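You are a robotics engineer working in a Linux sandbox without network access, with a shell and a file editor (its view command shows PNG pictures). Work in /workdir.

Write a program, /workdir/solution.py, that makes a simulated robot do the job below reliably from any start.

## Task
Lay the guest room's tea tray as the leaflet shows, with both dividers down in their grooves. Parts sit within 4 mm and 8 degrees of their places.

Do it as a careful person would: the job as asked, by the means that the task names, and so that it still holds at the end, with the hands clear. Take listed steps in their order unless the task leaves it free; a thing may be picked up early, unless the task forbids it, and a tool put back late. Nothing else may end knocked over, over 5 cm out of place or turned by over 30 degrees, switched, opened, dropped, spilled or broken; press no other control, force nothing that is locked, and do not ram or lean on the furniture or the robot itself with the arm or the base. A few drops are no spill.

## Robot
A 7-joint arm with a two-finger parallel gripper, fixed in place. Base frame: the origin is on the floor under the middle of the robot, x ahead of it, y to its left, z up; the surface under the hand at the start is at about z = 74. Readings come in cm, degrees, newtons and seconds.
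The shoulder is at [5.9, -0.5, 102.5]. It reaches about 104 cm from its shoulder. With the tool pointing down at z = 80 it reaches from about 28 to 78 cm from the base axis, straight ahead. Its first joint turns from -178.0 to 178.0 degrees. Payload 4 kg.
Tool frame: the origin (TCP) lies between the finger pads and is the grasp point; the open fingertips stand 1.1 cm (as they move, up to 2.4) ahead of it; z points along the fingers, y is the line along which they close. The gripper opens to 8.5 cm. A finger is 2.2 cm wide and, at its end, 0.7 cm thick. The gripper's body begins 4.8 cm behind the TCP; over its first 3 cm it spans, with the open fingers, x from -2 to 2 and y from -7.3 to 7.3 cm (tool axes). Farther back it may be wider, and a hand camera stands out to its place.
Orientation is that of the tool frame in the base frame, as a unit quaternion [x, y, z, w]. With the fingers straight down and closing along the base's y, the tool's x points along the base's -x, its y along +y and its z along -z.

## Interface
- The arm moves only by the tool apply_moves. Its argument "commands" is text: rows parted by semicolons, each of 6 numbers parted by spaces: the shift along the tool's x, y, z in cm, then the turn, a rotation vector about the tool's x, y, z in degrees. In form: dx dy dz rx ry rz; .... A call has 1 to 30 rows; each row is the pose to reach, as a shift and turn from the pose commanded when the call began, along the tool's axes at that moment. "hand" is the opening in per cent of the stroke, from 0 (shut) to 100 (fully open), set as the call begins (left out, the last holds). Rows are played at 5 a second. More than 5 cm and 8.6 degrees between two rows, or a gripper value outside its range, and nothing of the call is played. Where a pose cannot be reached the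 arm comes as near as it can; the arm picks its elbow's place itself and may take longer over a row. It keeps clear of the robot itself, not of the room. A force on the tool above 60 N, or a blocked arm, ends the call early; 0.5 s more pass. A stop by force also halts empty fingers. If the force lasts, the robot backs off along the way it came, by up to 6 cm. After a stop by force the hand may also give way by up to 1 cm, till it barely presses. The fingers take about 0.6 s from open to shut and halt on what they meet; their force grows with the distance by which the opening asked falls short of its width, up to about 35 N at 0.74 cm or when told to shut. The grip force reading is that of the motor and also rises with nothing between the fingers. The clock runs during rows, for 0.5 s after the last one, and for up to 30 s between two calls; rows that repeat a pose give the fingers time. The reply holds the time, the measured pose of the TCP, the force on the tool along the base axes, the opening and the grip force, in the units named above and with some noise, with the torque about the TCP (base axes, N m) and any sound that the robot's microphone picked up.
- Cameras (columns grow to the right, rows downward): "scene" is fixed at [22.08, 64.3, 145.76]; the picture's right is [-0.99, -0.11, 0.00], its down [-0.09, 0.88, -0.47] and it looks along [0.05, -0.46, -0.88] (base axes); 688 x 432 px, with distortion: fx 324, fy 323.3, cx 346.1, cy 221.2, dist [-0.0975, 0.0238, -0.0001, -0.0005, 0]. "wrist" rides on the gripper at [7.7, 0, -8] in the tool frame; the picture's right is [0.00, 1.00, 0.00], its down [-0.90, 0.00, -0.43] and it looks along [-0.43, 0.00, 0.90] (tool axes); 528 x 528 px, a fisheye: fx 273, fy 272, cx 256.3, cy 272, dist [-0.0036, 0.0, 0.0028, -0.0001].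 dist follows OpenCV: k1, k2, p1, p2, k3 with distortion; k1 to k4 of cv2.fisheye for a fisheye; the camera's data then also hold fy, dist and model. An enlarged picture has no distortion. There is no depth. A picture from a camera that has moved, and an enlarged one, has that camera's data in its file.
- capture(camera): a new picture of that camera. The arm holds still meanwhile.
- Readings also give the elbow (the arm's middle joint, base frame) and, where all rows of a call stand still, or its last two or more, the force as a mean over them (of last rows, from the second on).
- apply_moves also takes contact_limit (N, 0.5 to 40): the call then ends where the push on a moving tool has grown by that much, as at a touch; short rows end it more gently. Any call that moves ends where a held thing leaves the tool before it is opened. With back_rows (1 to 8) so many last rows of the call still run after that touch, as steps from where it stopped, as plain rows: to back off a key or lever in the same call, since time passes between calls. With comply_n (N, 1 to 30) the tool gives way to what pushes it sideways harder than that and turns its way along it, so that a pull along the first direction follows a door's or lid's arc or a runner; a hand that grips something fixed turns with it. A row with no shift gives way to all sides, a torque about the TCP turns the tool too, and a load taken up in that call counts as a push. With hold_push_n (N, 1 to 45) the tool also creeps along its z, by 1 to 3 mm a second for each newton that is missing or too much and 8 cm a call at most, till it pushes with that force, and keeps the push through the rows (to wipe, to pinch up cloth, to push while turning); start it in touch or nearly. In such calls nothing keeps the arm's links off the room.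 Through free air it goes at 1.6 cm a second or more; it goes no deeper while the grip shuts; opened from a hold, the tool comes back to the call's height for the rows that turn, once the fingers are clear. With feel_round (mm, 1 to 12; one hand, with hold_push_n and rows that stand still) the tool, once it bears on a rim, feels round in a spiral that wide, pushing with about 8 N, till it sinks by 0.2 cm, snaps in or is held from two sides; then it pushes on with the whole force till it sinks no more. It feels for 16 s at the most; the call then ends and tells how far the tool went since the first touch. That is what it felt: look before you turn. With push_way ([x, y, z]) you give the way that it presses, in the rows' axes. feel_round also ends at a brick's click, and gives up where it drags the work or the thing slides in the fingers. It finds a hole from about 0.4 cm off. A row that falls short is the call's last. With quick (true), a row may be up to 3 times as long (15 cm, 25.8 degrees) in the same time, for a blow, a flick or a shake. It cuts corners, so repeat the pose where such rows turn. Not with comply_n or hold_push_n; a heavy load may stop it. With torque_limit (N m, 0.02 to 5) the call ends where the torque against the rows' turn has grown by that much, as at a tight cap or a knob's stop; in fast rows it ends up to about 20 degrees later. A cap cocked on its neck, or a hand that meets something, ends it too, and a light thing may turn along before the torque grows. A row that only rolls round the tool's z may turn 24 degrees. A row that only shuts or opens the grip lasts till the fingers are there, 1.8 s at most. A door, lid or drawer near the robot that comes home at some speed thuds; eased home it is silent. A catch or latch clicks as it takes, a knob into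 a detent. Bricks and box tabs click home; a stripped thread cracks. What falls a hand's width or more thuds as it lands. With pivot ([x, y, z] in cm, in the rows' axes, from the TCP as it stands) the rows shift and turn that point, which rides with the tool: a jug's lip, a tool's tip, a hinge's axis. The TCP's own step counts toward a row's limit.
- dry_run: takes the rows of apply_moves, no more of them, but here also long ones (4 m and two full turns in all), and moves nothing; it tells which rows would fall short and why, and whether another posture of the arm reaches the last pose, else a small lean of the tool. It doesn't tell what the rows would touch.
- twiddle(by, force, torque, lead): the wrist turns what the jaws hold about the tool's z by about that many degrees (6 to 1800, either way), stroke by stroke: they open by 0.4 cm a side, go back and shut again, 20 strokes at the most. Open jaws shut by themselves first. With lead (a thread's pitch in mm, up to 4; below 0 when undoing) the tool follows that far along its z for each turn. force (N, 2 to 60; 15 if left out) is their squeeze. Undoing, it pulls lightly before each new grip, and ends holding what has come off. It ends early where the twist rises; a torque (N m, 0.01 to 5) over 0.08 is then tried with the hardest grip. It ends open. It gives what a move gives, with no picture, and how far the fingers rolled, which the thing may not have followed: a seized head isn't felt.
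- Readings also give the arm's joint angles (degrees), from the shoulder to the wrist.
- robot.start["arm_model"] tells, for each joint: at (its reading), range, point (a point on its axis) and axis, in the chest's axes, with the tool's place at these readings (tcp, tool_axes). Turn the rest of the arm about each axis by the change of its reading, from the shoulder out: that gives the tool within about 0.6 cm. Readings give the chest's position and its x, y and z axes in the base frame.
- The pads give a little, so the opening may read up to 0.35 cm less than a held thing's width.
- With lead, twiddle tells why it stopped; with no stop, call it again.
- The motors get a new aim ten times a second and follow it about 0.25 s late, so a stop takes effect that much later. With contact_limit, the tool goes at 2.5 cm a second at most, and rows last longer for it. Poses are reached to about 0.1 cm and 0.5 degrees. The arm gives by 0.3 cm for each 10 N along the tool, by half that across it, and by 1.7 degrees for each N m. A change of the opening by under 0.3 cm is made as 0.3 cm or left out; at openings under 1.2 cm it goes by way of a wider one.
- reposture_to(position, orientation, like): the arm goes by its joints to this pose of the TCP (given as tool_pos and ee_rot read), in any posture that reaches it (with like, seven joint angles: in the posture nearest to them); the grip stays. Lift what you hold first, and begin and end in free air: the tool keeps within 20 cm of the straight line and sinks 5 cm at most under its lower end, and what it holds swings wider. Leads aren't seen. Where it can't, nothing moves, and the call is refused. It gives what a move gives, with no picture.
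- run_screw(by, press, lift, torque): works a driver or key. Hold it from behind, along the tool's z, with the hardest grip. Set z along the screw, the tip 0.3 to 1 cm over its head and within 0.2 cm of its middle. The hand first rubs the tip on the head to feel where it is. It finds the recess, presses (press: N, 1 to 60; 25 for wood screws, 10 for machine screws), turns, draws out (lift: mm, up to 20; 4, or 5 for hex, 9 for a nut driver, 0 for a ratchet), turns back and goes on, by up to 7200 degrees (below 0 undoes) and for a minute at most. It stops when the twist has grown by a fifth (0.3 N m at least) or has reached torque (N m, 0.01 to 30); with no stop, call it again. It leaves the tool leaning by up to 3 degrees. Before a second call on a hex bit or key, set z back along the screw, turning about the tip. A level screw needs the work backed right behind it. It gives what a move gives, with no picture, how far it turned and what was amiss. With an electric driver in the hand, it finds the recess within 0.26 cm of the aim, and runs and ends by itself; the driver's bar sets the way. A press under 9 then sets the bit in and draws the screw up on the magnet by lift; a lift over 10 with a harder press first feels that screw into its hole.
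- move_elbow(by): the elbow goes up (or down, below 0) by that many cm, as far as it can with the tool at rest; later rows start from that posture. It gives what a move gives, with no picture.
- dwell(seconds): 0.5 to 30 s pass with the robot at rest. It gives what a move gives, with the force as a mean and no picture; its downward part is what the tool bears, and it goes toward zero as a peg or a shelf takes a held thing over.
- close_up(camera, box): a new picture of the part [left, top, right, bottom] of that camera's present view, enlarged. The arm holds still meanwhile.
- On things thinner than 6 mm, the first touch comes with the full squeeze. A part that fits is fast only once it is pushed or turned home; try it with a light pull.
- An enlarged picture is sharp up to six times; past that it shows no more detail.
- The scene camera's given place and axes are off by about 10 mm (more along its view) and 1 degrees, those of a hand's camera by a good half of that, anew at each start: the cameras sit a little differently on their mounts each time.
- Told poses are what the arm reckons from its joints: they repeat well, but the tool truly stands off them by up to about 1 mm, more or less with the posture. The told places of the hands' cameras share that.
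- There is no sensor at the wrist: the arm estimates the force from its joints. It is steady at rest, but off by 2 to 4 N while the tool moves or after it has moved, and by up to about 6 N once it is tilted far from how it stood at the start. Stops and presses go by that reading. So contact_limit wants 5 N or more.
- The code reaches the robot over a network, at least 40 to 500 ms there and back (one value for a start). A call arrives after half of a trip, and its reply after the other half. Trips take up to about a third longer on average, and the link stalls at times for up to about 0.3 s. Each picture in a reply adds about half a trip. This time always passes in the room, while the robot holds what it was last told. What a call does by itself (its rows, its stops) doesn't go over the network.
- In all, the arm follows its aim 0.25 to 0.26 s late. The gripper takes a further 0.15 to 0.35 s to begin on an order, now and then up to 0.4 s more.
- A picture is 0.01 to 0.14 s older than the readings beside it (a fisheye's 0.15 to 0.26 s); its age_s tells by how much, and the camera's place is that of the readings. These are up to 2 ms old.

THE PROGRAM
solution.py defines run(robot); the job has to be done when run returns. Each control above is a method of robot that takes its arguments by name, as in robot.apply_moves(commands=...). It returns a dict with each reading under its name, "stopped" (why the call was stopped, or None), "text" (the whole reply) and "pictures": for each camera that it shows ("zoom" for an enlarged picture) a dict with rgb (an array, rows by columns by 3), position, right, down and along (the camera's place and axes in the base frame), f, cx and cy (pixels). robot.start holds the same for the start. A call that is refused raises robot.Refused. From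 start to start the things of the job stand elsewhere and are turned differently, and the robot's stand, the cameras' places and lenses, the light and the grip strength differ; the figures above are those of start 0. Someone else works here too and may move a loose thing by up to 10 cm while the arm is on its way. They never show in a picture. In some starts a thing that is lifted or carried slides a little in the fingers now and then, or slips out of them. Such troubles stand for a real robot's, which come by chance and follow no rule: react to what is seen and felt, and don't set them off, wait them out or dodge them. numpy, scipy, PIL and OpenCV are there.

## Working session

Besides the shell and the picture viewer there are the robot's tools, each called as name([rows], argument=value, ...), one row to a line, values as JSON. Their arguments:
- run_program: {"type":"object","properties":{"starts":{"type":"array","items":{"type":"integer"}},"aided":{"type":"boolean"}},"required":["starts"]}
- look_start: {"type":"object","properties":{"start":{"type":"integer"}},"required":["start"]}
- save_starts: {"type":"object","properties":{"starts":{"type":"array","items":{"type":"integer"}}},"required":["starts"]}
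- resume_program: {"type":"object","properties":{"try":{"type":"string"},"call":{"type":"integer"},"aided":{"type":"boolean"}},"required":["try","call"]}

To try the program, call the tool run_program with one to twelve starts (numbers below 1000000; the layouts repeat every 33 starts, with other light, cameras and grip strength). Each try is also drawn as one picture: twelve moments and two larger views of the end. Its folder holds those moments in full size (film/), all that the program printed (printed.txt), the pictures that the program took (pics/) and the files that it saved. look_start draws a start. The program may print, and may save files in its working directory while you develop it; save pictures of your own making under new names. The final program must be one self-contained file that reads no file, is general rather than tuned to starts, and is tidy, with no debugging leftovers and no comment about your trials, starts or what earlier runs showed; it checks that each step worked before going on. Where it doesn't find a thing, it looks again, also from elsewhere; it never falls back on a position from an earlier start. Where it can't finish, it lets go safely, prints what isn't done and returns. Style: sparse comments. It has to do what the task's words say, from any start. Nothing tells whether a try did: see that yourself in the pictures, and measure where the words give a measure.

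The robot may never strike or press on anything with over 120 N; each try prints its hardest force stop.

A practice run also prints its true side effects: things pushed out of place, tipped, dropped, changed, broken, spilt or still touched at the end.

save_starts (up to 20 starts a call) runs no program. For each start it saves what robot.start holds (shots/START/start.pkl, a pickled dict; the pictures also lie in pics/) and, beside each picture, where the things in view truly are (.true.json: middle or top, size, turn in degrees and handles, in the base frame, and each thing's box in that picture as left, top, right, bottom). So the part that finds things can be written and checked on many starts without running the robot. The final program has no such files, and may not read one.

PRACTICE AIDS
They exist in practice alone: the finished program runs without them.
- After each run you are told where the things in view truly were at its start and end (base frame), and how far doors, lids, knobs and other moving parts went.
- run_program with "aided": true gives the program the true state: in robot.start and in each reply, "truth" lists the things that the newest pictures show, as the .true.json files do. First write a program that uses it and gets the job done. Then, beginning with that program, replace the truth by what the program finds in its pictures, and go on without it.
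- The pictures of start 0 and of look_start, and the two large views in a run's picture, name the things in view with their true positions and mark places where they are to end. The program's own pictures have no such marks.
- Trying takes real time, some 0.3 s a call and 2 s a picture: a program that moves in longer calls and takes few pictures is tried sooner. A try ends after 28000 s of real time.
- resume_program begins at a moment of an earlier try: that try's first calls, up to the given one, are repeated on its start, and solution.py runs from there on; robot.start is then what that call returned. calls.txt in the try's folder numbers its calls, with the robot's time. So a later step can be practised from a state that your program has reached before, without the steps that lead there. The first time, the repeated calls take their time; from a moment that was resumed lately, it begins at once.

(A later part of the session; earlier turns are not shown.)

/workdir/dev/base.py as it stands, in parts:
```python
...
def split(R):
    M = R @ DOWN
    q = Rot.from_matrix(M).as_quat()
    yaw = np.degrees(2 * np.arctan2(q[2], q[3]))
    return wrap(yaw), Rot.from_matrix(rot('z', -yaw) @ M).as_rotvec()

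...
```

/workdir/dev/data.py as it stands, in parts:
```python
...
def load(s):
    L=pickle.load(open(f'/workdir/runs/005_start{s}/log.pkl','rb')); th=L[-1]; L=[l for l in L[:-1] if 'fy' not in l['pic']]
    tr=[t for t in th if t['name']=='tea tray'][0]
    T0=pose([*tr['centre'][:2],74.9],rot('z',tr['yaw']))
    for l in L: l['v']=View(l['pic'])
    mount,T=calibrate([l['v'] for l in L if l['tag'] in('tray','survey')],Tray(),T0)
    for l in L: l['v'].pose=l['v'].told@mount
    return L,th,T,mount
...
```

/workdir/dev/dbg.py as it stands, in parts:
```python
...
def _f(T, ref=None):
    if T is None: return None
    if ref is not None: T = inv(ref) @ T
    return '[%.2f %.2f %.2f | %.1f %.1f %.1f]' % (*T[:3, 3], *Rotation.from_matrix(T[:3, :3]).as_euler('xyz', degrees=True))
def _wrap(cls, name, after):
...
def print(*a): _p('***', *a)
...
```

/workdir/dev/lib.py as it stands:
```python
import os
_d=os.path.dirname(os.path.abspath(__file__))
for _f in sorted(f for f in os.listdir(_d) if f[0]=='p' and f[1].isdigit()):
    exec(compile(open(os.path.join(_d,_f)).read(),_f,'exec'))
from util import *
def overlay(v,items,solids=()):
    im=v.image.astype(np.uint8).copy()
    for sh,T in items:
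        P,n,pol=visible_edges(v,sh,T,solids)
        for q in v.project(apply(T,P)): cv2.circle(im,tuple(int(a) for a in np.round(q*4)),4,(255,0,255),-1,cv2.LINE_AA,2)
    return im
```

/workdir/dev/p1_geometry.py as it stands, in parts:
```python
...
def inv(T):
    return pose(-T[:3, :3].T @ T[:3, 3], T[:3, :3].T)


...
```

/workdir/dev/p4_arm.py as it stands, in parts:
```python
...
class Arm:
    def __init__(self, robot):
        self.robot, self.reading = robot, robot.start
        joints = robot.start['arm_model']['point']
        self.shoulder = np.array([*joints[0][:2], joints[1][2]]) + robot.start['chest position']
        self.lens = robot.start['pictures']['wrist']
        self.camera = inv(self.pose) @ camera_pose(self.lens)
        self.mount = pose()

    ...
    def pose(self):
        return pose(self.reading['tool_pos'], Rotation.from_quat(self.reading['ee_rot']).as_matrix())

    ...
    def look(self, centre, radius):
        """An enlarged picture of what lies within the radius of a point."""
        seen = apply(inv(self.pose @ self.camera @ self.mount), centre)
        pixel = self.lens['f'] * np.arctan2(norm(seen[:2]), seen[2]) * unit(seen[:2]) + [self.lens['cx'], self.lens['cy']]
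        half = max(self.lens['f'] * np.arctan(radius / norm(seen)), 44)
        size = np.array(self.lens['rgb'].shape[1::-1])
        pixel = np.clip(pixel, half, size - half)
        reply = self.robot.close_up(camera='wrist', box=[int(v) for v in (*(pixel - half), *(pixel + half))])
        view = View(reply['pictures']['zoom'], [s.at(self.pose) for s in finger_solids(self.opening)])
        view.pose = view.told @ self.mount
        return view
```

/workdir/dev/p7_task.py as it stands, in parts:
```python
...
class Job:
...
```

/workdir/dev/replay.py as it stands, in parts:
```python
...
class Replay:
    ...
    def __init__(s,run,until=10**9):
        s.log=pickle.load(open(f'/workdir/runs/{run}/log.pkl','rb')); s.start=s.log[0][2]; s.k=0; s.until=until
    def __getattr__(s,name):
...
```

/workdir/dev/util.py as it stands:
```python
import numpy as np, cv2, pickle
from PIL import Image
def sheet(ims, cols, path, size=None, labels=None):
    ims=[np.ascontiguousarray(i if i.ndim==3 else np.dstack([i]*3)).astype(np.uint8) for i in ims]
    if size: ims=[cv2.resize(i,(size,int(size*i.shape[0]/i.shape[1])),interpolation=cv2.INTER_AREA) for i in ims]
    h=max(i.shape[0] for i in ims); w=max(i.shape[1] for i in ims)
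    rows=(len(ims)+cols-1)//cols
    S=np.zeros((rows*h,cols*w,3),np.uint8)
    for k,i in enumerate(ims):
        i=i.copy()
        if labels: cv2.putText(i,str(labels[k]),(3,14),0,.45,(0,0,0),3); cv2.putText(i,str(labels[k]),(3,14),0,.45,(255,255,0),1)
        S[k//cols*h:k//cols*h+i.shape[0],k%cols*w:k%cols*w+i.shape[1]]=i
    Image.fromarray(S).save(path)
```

```bash
cd /workdir && cat > dev/offline.py <<'E'
import re,time
from lib import *
def parse(s):
    v=[float(x) for x in s.replace('|',' ').split()]; return pose(v[:3],Rotation.from_euler('xyz',v[3:],degrees=True).as_matrix())
def fmt(T,ref=None):
    if T is None: return None
    if ref is not None: T=inv(ref)@T
    return '[%.2f %.2f %.2f | %.1f %.1f %.1f]'%(*T[:3,3],*Rotation.from_matrix(T[:3,:3]).as_euler('xyz',degrees=True))
class Log:
    def __init__(s,run):
        s.L=pickle.load(open(f'/workdir/runs/{run}/log.pkl','rb')); s.tr=open(f'/workdir/runs/{run}/trace.txt').read().split('\n')
        class R: start=s.L[0][2]
        s.job=j=Job(R); l=[l for l in s.tr if 'setup' in l][0]; P=[parse(x) for x in re.findall(r'\[(.*?)\]',l)]
        s.room=r=j.room; r.tray=P[0]; j.arm.mount=P[1]; r.board=P[0]@P[2]; r.rack=P[0]@P[3]
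        for p,l in zip(r.parts,[l for l in s.tr if 'search' in l][1:12]): p.pose=r.tray@parse(re.findall(r'\[(.*?)\]',l)[0])
    def views(s,a,b): return [(i,s.view(i)) for i in range(a,b+1) if s.L[i][0]=='close_up']
    def view(s,i):
        arm=s.job.arm; arm.reading=[r for n,k,r in s.L[:i] if 'tool_pos' in r][-1]
        class Rb:
            def close_up(self,**k):
                r=s.L[i][2]; return dict(r,pictures={k:dict(p,rgb=cv2.imdecode(p['rgb'],1)) for k,p in r['pictures'].items()})
        arm.robot=Rb(); return s.job.eyes.look(arm.pose[:3,3]+[0,0,-20],10)
E
cat > /tmp/c2.py <<'E'
import sys; sys.path.insert(0,'/workdir/dev')
from offline import *
g=Log('009_start7'); r=g.room; e=g.job.eyes
V=g.views(27,160); print([i for i,v in V])
sheet([v.image.astype(np.uint8) for i,v in V if i in(29,31,42,102,104,106,107,131,133,135,137,140,143,145,148)],6,'/tmp/a.png',320,[str(i) for i,v in V if i in(29,31,42,102,104,106,107,131,133,135,137,140,143,145,148)])
E
python3 /tmp/c2.py
```

```text
[29, 31, 34, 37, 42, 44, 48, 52, 54, 56, 58, 62, 64, 69, 71, 78, 81, 84, 87, 90, 93, 98, 105, 107, 109, 112, 117, 121, 125, 131, 133, 135, 137, 140, 143, 145, 148, 151, 154, 157, 160]
```

View /tmp/a.png

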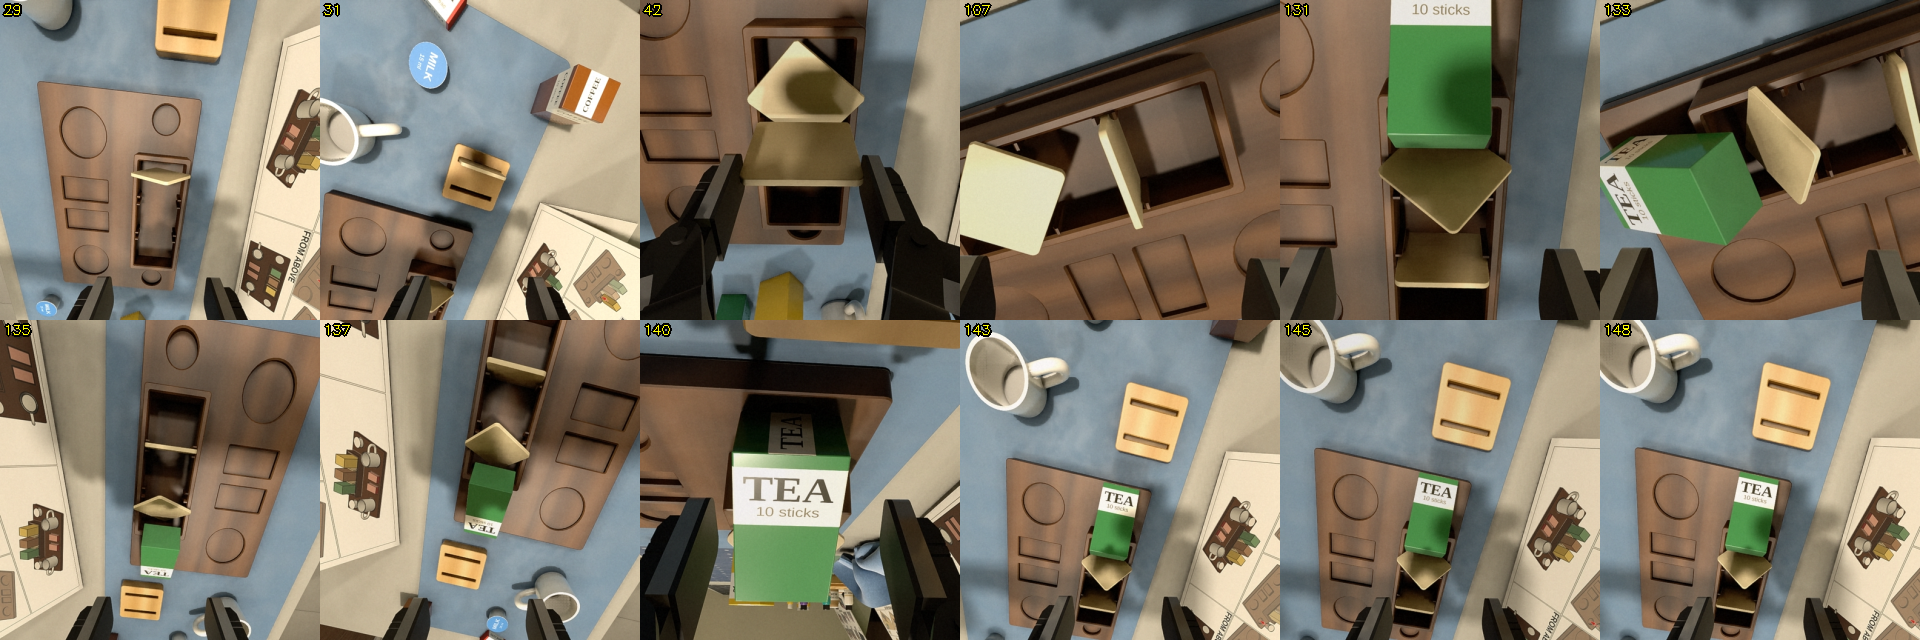

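```bash
cd /workdir; ls dev; wc -l dev/p*.py; cat dev/p1_*.py dev/p2_*.py
```

```text
base.py
build.sh
cal_all.py
data.py
dbg.py
e1.py
e2.py
e3.py
e4.py
fit0.py
lib.py
offline.py
old
p1_geometry.py
p2_shapes.py
p3_vision.py
p4_arm.py
p5_room.py
p6_plan.py
p7_task.py
pics.py
replay.py
util.py
x1.py
  125 dev/p1_geometry.py
  284 dev/p2_shapes.py
  334 dev/p3_vision.py
  151 dev/p4_arm.py
  366 dev/p5_room.py
  148 dev/p6_plan.py
  211 dev/p7_task.py
    6 dev/pics.py
 1625 total
"""Lays the guest room's tea tray as its leaflet shows. Lengths are in cm, angles in degrees."""
import collections
import contextlib
import functools
import itertools

import cv2
import numpy as np
from scipy.spatial.transform import Rotation

ALONG, ACROSS, UP = np.eye(3)
NONE = np.zeros(3)
DOWN = np.diag([1., -1., -1.])


# ---------------------------------------------------------------- geometry

def rot(axis, angle):
    return Rotation.from_euler(axis, angle, degrees=True).as_matrix()


def turn(vector):
    return Rotation.from_rotvec(vector, degrees=True).as_matrix()


def turn_of(R):
    return Rotation.from_matrix(R).as_rotvec(degrees=True)


def pose(p=(0, 0, 0), R=np.eye(3)):
    T = np.eye(4)
    T[:3, :3], T[:3, 3] = R, p
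    return T


def inv(T):
    return pose(-T[:3, :3].T @ T[:3, 3], T[:3, :3].T)


def apply(T, points):
    return np.asarray(points, float) @ T[:3, :3].T + T[:3, 3]


def nudged(T, step):
    """T shifted and turned about its own origin, along the outer axes."""
    return pose(T[:3, 3] + step[:3], turn(step[3:]) @ T[:3, :3])


def raised(T, height):
    return pose(height * UP) @ T


def norm(v):
    return np.linalg.norm(v, axis=-1)


def unit(v):
    return v / (norm(v)[..., None] + 1e-9)


def wrap(angle):
    return (angle + 180) % 360 - 180


def angle_between(a, b):
    return np.degrees(np.arccos(np.clip(unit(a) @ unit(b), -1, 1)))


def spread(low, high, step):
    return np.linspace(low, high, int(np.ceil((high - low) / step - 1e-6)) + 1)


def grid(*axes):
    return np.stack(np.meshgrid(*axes, indexing='ij'), -1).reshape(-1, len(axes))


class Solid:
    """A box with rounded upright edges; a full rounding makes it a cylinder."""

    def __init__(self, centre, size, rounding=0., R=np.eye(3)):
        self.pose, self.half, self.rounding = pose(centre, R), np.array(size) / 2, rounding

    def at(self, T):
        T = T @ self.pose
        return Solid(T[:3, 3], 2 * self.half, self.rounding, T[:3, :3])

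    def distance(self, points):
        q = np.abs((points - self.pose[:3, 3]) @ self.pose[:3, :3]) - self.half
        x, y, z = q[..., 0] + self.rounding, q[..., 1] + self.rounding, q[..., 2]
        side = np.hypot(np.maximum(x, 0), np.maximum(y, 0)) + np.minimum(np.maximum(x, y), 0) - self.rounding
        return np.hypot(np.maximum(side, 0), np.maximum(z, 0)) + np.minimum(np.maximum(side, z), 0)

    def surface(self, step):
        points = grid(*[spread(-h, h, step) for h in self.half])
        points = points[(np.abs(points) > self.half - 1e-6).any(1)]
        if self.rounding:
            core = np.clip(points[:, :2], self.rounding - self.half[:2], self.half[:2] - self.rounding)
            out = points[:, :2] - core
            points[:, :2] = core + unit(out) * np.minimum(norm(out), self.rounding)[:, None]
        return apply(self.pose, points)

    def hides(self, points, eye, grow=0.):
        """Whether the solid lies between the points and the eye."""
        start = apply(inv(self.pose), points)
        ray = apply(inv(self.pose), eye) - start + 1e-9
        a, b = (-self.half - grow - start) / ray, (self.half + grow - start) / ray
        near, far = np.minimum(a, b).max(1).clip(0), np.maximum(a, b).min(1).clip(None, 1)
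        hit = near < far
        if self.rounding and hit.any():
            flat = ray[hit, :2]
            t = np.clip(-(start[hit, :2] * flat).sum(1) / (flat ** 2).sum(1), near[hit], far[hit])
            hit[hit] = self.distance(apply(self.pose, start[hit] + t[:, None] * ray[hit])) < grow
        return hit


def placed(solids, T):
    return [solid.at(T) for solid in solids]


def clearance(points, solids):
    return min((solid.distance(points).min() for solid in solids), default=99.)


def near(solids, point, radius):
    return [solid for solid in solids if solid.distance(point) < radius]


# ---------------------------------------------------------------- what the things look like
# An edge sample is a row of five vectors: its point, its direction, the normals of the two faces
# that meet there, and the way from its brighter to its darker side (zero where that is open).

WHITE, GREEN, BROWN, YELLOW, RED, LID, WOOD, TRAY, BLUE = range(9)
# Hue, its tolerance, and the least and greatest saturation of each colour.
COLOURS = [(0, 360, -1, .17), (-148, 30, .2, 9), (-43, 28, .3, 9), (-85, 13, .16, 9), (-6, 15, .3, 9),
           (142, 25, .36, 9), (-64, 12, .25, 9), (-33, 25, .1, .6), (135, 30, .12, 9)]


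def edge_rows(*columns):
    return np.stack(np.broadcast_arrays(*[np.asarray(c, float) for c in columns]), -2)


def line(a, b, face, other, darker=NONE, step=.3, trim=.2):
    a, b = np.array(a, float), np.array(b, float)
    along = unit(b - a)
    return edge_rows(a + spread(trim, norm(b - a) - trim, step)[:, None] * along, along, face, other, darker)


def circle(radius, step=.3):
    angles = spread(0, 2 * np.pi, step / radius)[:-1]
    return np.stack([np.cos(angles), np.sin(angles), 0 * angles], 1)


def ring(centre, radius, face, wall=0, darker=0, step=.3):
    out = circle(radius, step)
    return edge_rows(centre + radius * out, np.cross(UP, out), face, wall * out if wall else face, darker * out)


def frame(centre, size, darker, step=.4, trim=.4):
    """The border of a level rectangle."""
    rows = []
    for axis, sign in itertools.product((0, 1), (-1, 1)):
        out, along = sign * np.eye(3)[axis], np.eye(3)[1 - axis] * size[1 - axis] / 2
        middle = centre + out * size[axis] / 2
        rows.append(line(middle - along, middle + along, UP, UP, darker * out, step, trim))
    return np.vstack(rows)


def box_edges(size, trim=.2):
    half, axes, rows = np.array(size) / 2, np.eye(3), []
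    for i, a, b in itertools.product(range(3), (-1, 1), (-1, 1)):
        if size[i] > 1:
            face, other = a * axes[i - 1], b * axes[i - 2]
            middle = (face + other) * half
            rows.append(line(middle - axes[i] * half, middle + axes[i] * half, face, other, trim=trim))
    return np.vstack(rows)


def box_skin(size, step=.55):
    half, points, normals = np.array(size) / 2, [], []
    for i, sign in itertools.product(range(3), (-1, 1)):
        face = grid(*[[sign * h] if k == i else spread(min(.3 - h, 0), max(h - .3, 0), step)
                      for k, h in enumerate(half)])
        points.append(face)
        normals.append(np.tile(sign * np.eye(3)[i], (len(face), 1)))
    return np.vstack(points), np.vstack(normals)


def band_edges(size, axis, limits, faces):
    """Both borders of a white band that crosses an axis of a box, on the given faces."""
    half, rows, across = np.array(size) / 2, [], np.eye(3)[axis]
    for face in np.array(faces, float):
        along = np.cross(face, across) * half
        for limit, sign in zip(limits, (-1, 1)):
            middle = face * half + limit * across
            rows.append(line(middle - along, middle + along, face, face, sign * across))
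    return np.vstack(rows)


# A way to take a thing: the fingers close along the axis on the point, which their tips pass by bite.
Hold = collections.namedtuple('Hold', 'axis width point bite cost aside', defaults=[0])


class Shape:
    """A thing's edges, colours and solids about its middle.

    Cones are rows of (r, z, r, z). Rests are the ways it can lie, each with the span of headings that
    look different; the first is the usual one. Alike are the turns that leave it the same. Rise is how far
    it has to move straight up to come free, sink how far it may slide home by its own weight, force the
    least grip that it wants, and cell the fineness with which it is searched for.
    """
    cones, is_round = (), False
    rests = [(np.eye(3), 360)]
    alike = [np.eye(3), rot('z', 180)]
    rise, sink, force, cell = 2., .45, 10, .2

    def hull(self):
        return np.vstack([solid.surface(.6) for solid in self.solids])

    def levels(self):
        """One orientation for each side that it can lie on."""
        turns = [R @ alike for R, _ in self.rests for alike in self.alike]
        return list({tuple(R[2].round(2) + 0): R for R in turns}.values())

    @property
    def hiding(self):
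        """The solids that can cover the thing's own edges."""
        return self.solids[:1] if self.cones else self.solids

    def outline(self, eye):
        sight = unit(eye - self.edges[:, 0])
        facing = np.maximum((self.edges[:, 2] * sight).sum(1), (self.edges[:, 3] * sight).sum(1))
        rows = [self.edges[facing > .18]]
        for r0, z0, r1, z1 in self.cones:
            seen_at = r0 + (r1 - r0) * (eye[2] - z0) / (z1 - z0)
            if abs(seen_at) < .7 * norm(eye[:2]):
                for sign in (-1, 1):
                    out = rot('z', sign * np.degrees(np.arccos(seen_at / norm(eye[:2])))) @ unit(eye * [1, 1, 0])
                    rows.append(line(r0 * out + z0 * UP, r1 * out + z1 * UP, NONE, NONE))
        return np.vstack(rows)


class Carton(Shape):
    size = (3.4, 4.6, 8.8)
    rests = [(np.eye(3), 180), (rot('y', 90), 360), (rot('x', 90), 360), (rot('x', 180), 180)]
    holds = [Hold(axis, width, z * UP, bite, cost + extra + 12 * (1.4 - bite))
             for axis, width, cost in ((ACROSS, 4.6, 0), (ALONG, 3.4, 5))
             for z, extra in ((2, 0), (2.7, 10), (0, 15), (-2.3, 25)) for bite in (1.4, .9, .5)]
    rise, force = 5., 5

    def __init__(self, name, colour):
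        self.name, self.colour = name, colour
        sides = [(1, 0, 0), (-1, 0, 0), (0, 1, 0), (0, -1, 0)]
        self.edges = np.vstack([box_edges(self.size), band_edges(self.size, 2, (.6, 3.62), sides),
                                band_edges(self.size, 1, (-.92, .92), [UP])])
        self.skin, self.normals = box_skin(self.size)
        y, z = self.skin[:, 1], self.skin[:, 2]
        self.paint = np.where(((z > .6) & (z < 3.62)) | ((z > 4.3) & (np.abs(y) < .92)), WHITE, colour)
        self.solids = [Solid(NONE, self.size)]


class Biscuit(Shape):
    name, size, colour = 'biscuit carton', (6.2, 3., 1.8), RED
    rests = [(np.eye(3), 360), (rot('x', 90), 360), (rot('y', 90), 360)]
    alike = Shape.alike + [rot('x', 180), rot('y', 180)]
    holds = [Hold(axis, width, NONE, bite, cost + extra)
             for axis, width, cost in ((ACROSS, 3., 0), (ALONG, 6.2, 5), (UP, 1.8, 10))
             for bite, extra in ((.6, 0), (.4, 5), (.2, 10), (-.1, 30), (-.4, 60))]
    force = 5.5

    def __init__(self):
        self.edges = np.vstack([box_edges(self.size), band_edges(self.size, 0, (-.88, 2.75), [UP, (0, -1, 0)]),
                                band_edges(self.size, 0, (-2.75, .88), [(0, 1, 0), -UP])])
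        self.skin, self.normals = box_skin(self.size)
        x = self.skin[:, 0] * np.where(self.normals @ [0, 1, -1] > 0, -1, 1)
        self.paint = np.where((x > -.88) & (x < 2.75), WHITE, RED)
        self.solids = [Solid(NONE, self.size)]


class Divider(Shape):
    name, size, colour = 'divider', (.4, 5.6, 5.), WOOD
    rests = [(rot('y', 90), 180)]
    alike = Biscuit.alike
    holds = ([Hold(ACROSS, 5.6, end * z * UP, bite, cost)
              for end in (-1, 1) for z, bite, cost in ((.9, 1.4, 0), (1.4, 1, 15), (1.9, .6, 30))]
             + [Hold(ALONG, .4, NONE, bite, 40 - 20 * bite) for bite in (.5, -.2, -.9, -1.5)]
             # Lying flat, it is pinched between the corners of the fingertips.
             + [Hold(ACROSS, 5.6, z * UP, .15, 90, aside) for z in (-1.6, 1.6) for aside in (-1.1, 1.1)]
             + [Hold(UP, 5., NONE, .15, 100, aside) for aside in (-1.1, 1.1)])
    rise, sink = 5., 1.4

    def __init__(self):
        self.edges = box_edges(self.size, trim=.45)
        self.skin, self.normals = box_skin(self.size)
        self.paint = np.full(len(self.skin), WOOD)
        self.solids = [Solid(NONE, self.size[::-1], .4, rot('y', 90))]

    def outline(self, eye):
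        rows = [super().outline(eye)]
        for corner, sign in itertools.product(grid([0], [-2.4, 2.4], [-2.1, 2.1]), (-1, 1)):
            out = sign * unit(np.cross(ALONG, eye - corner))
            if (out * corner)[1:].min() > 0:
                rows.append(line(corner + .4 * out - .1 * ALONG, corner + .4 * out + .1 * ALONG, NONE, NONE, NONE, .07, 0))
        return np.vstack(rows)


class Pot(Shape):
    name, size, colour = 'milk pot', (3.8, 3.8, 2.5), LID
    cones, is_round = [(1.45, -1.25, 1.75, 1.1)], True
    rests = [(np.eye(3), 1), (rot('y', 80), 360), (rot('y', 180), 1)]
    alike = [rot('z', a) for a in range(0, 360, 20)]
    holds = [Hold(rot('z', a) @ ALONG, width, z * UP, bite, cost) for a in range(0, 180, 20)
             for width, z, bite, cost in ((3.8, 1.1, 1.7, 0), (3.8, 1.1, 1.2, 8), (3.8, 1.1, .6, 20), (3.1, -.5, .5, 50))]

    def __init__(self):
        self.edges = np.vstack([ring(1.3 * UP, 1.93, UP, 1, step=.2), ring(-1.25 * UP, 1.45, -UP, 1)])
        lid = np.vstack([r * circle(r, .45) for r in (.6, 1.2, 1.6)]) + 1.25 * UP
        out = circle(1.6, .6)
        self.skin = np.vstack([lid, 1.5 * out - .7 * UP, 1.65 * out + .4 * UP, out - 1.25 * UP])
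        self.normals = np.vstack([np.tile(UP, (len(lid), 1)), out, out, np.tile(-UP, (len(out), 1))])
        self.paint = np.where(np.arange(len(self.skin)) < len(lid), LID, WHITE)
        self.solids = [Solid(1.1 * UP, (3.8, 3.8, .3), 1.9), Solid(.4 * UP, (3.3, 3.3, 1.6), 1.65),
                       Solid(NONE, (2.9, 2.9, 2.5), 1.45)]


class Cup(Shape):
    """The handle points along x."""
    name, size, colour = 'cup', (5.7, 5.7, 6.4), WHITE
    cones = [(2.7, -2.6, 2.87, 3.2)]
    rests = [(np.eye(3), 360), (rot('x', 90) @ rot('z', -25), 360), (rot('x', 90) @ rot('z', 205), 360)]
    alike = [np.eye(3)]
    holds = [Hold(rot('z', a) @ ACROSS, 5.7, z * UP, bite, abs(a) / 4 + cost)
             for a in range(-60, 61, 15) for z, bite, cost in ((1.7, 1.6, 0), (2.2, 1.2, 12))]
    thickness = .52

    def __init__(self):
        self.edges = np.vstack([ring(3.2 * UP, 2.87, UP, 0, 1), ring(3.2 * UP, 2.55, UP, 0, -1),
                                ring(-2.95 * UP, 2.64, -UP, 1.8)])
        bend = np.radians(spread(-90, 90, 10))
        self.handle = np.array([(x, 0, -1.56) for x in (3.2, 3.5, 3.8)]
                               + [(4.08 + 1.85 * np.cos(a), 0, .29 + 1.85 * np.sin(a)) for a in bend]
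                               + [(x, 0, 2.14) for x in (3.8, 3.5, 3.2)])
        out = circle(2.7, .6)
        self.skin = np.vstack([2.7 * out + 3.2 * UP, 2 * out + 3.2 * UP, out[::2] + 3.2 * UP, self.handle + .3 * UP])
        self.normals = np.tile(UP, (len(self.skin), 1))
        self.paint = np.full(len(self.skin), WHITE)
        self.solids = [Solid(.2 * UP, (5.6, 5.6, 6), 2.8), Solid(-2.9 * UP, (5.2, 5.2, .6), 2.6),
                       Solid((4.2, 0, .29), (4.5, 4.7, 1.05), 2.2, rot('x', 90))]

    def outline(self, eye):
        sight = unit(eye - self.handle[12])
        along = unit(np.gradient(self.handle, axis=0))
        out = unit(np.cross(along, sight))
        ahead = unit([1, 0, 0] - sight[0] * sight)
        fan = np.array([turn(sight * a) @ ahead for a in (-60, -30, 0, 30, 60)])
        middles = np.vstack([self.handle, self.handle, np.tile(self.handle[(self.handle @ ahead).argmax()], (5, 1))])
        out = np.vstack([out, -out, fan])
        points = middles + self.thickness * out
        free = norm(np.cross(points[:, None] - self.handle, sight)).min(1) > self.thickness - .06
        handle = edge_rows(points, np.cross(out, sight), NONE, NONE, NONE)
        return np.vstack([super().outline(eye), handle[free]])


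class Rack(Shape):
    """The dividers' stand, about the middle of its underside."""
    name, size, colour = 'rack', (6.9, 7.4, 2), WOOD
    rests = [(np.eye(3), 180)]

    def __init__(self):
        self.edges = np.vstack([frame(2 * UP, (6.85, 7.3), 0)] + [frame((x, 0, 5.6), (.4, 5.6), 0) for x in (-1.8, 1.8)])
        self.skin = grid(spread(-3, 3, .6), spread(-3.2, 3.2, .8), [2.])
        self.normals, self.paint = np.tile(UP, (len(self.skin), 1)), np.full(len(self.skin), WOOD)
        self.solids = [Solid(UP, (6.9, 7.4, 2))]


class Tray(Shape):
    """Its origin is the middle of its underside; y points to the box. Its first two solids are floors."""
    name, size, colour = 'tray', (30, 20, 1.5), TRAY
    cell = .6

    def __init__(self):
        rows = [frame((0, 0, 1.5), (29.85, 19.83), 1, .6, 1.),
                frame((0, 5.8, 4.95), (16.43, 6.85), 1), frame((0, 5.8, 4.95), (15.53, 6.11), -1)]
        for side in (-1, 1):
            rows += [ring((9.8 * side, -4.8, 1.5), 3.1, UP, 0, -1, .4),
                     ring((12.4 * side, 5.8, 1.5), 1.82, UP, 0, -1, .4),
                     frame((2.4 * side, -5, 1.5), (3.6, 6.8), -1)]
        self.edges = np.vstack(rows)
        self.skin = grid(spread(-14, 14, 2), spread(-9, 9, 2), [1.5])
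        self.normals, self.paint = np.tile(UP, (len(self.skin), 1)), np.full(len(self.skin), TRAY)
        self.solids = [Solid((0, 0, .75), self.size), Solid((0, 5.8, 1), (16.5, 7, 2))]
        for side in (-1, 1):
            self.solids += [Solid((0, 5.8 + 3.2 * side, 2.5), (16.5, .6, 5)), Solid((7.95 * side, 5.8, 2.5), (.6, 7, 5))]


class Board(Shape):
    """Its origin is the middle of its top."""
    name, size = 'board', (78, 34, .9)

    def __init__(self):
        self.edges = frame(NONE, self.size, 0, 1., 3.)
        self.solids = [Solid(-.45 * UP, self.size)]


def offset(shape, T, goal):
    """How far a thing is from a goal: the shift and the least turn."""
    turns = [norm(turn_of(T[:3, :3] @ R @ goal[:3, :3].T)) for R in shape.alike]
    return norm(T[:3, 3] - goal[:3, 3]), angle_between(T[:3, 2], goal[:3, 2]) if shape.is_round else min(turns)
```

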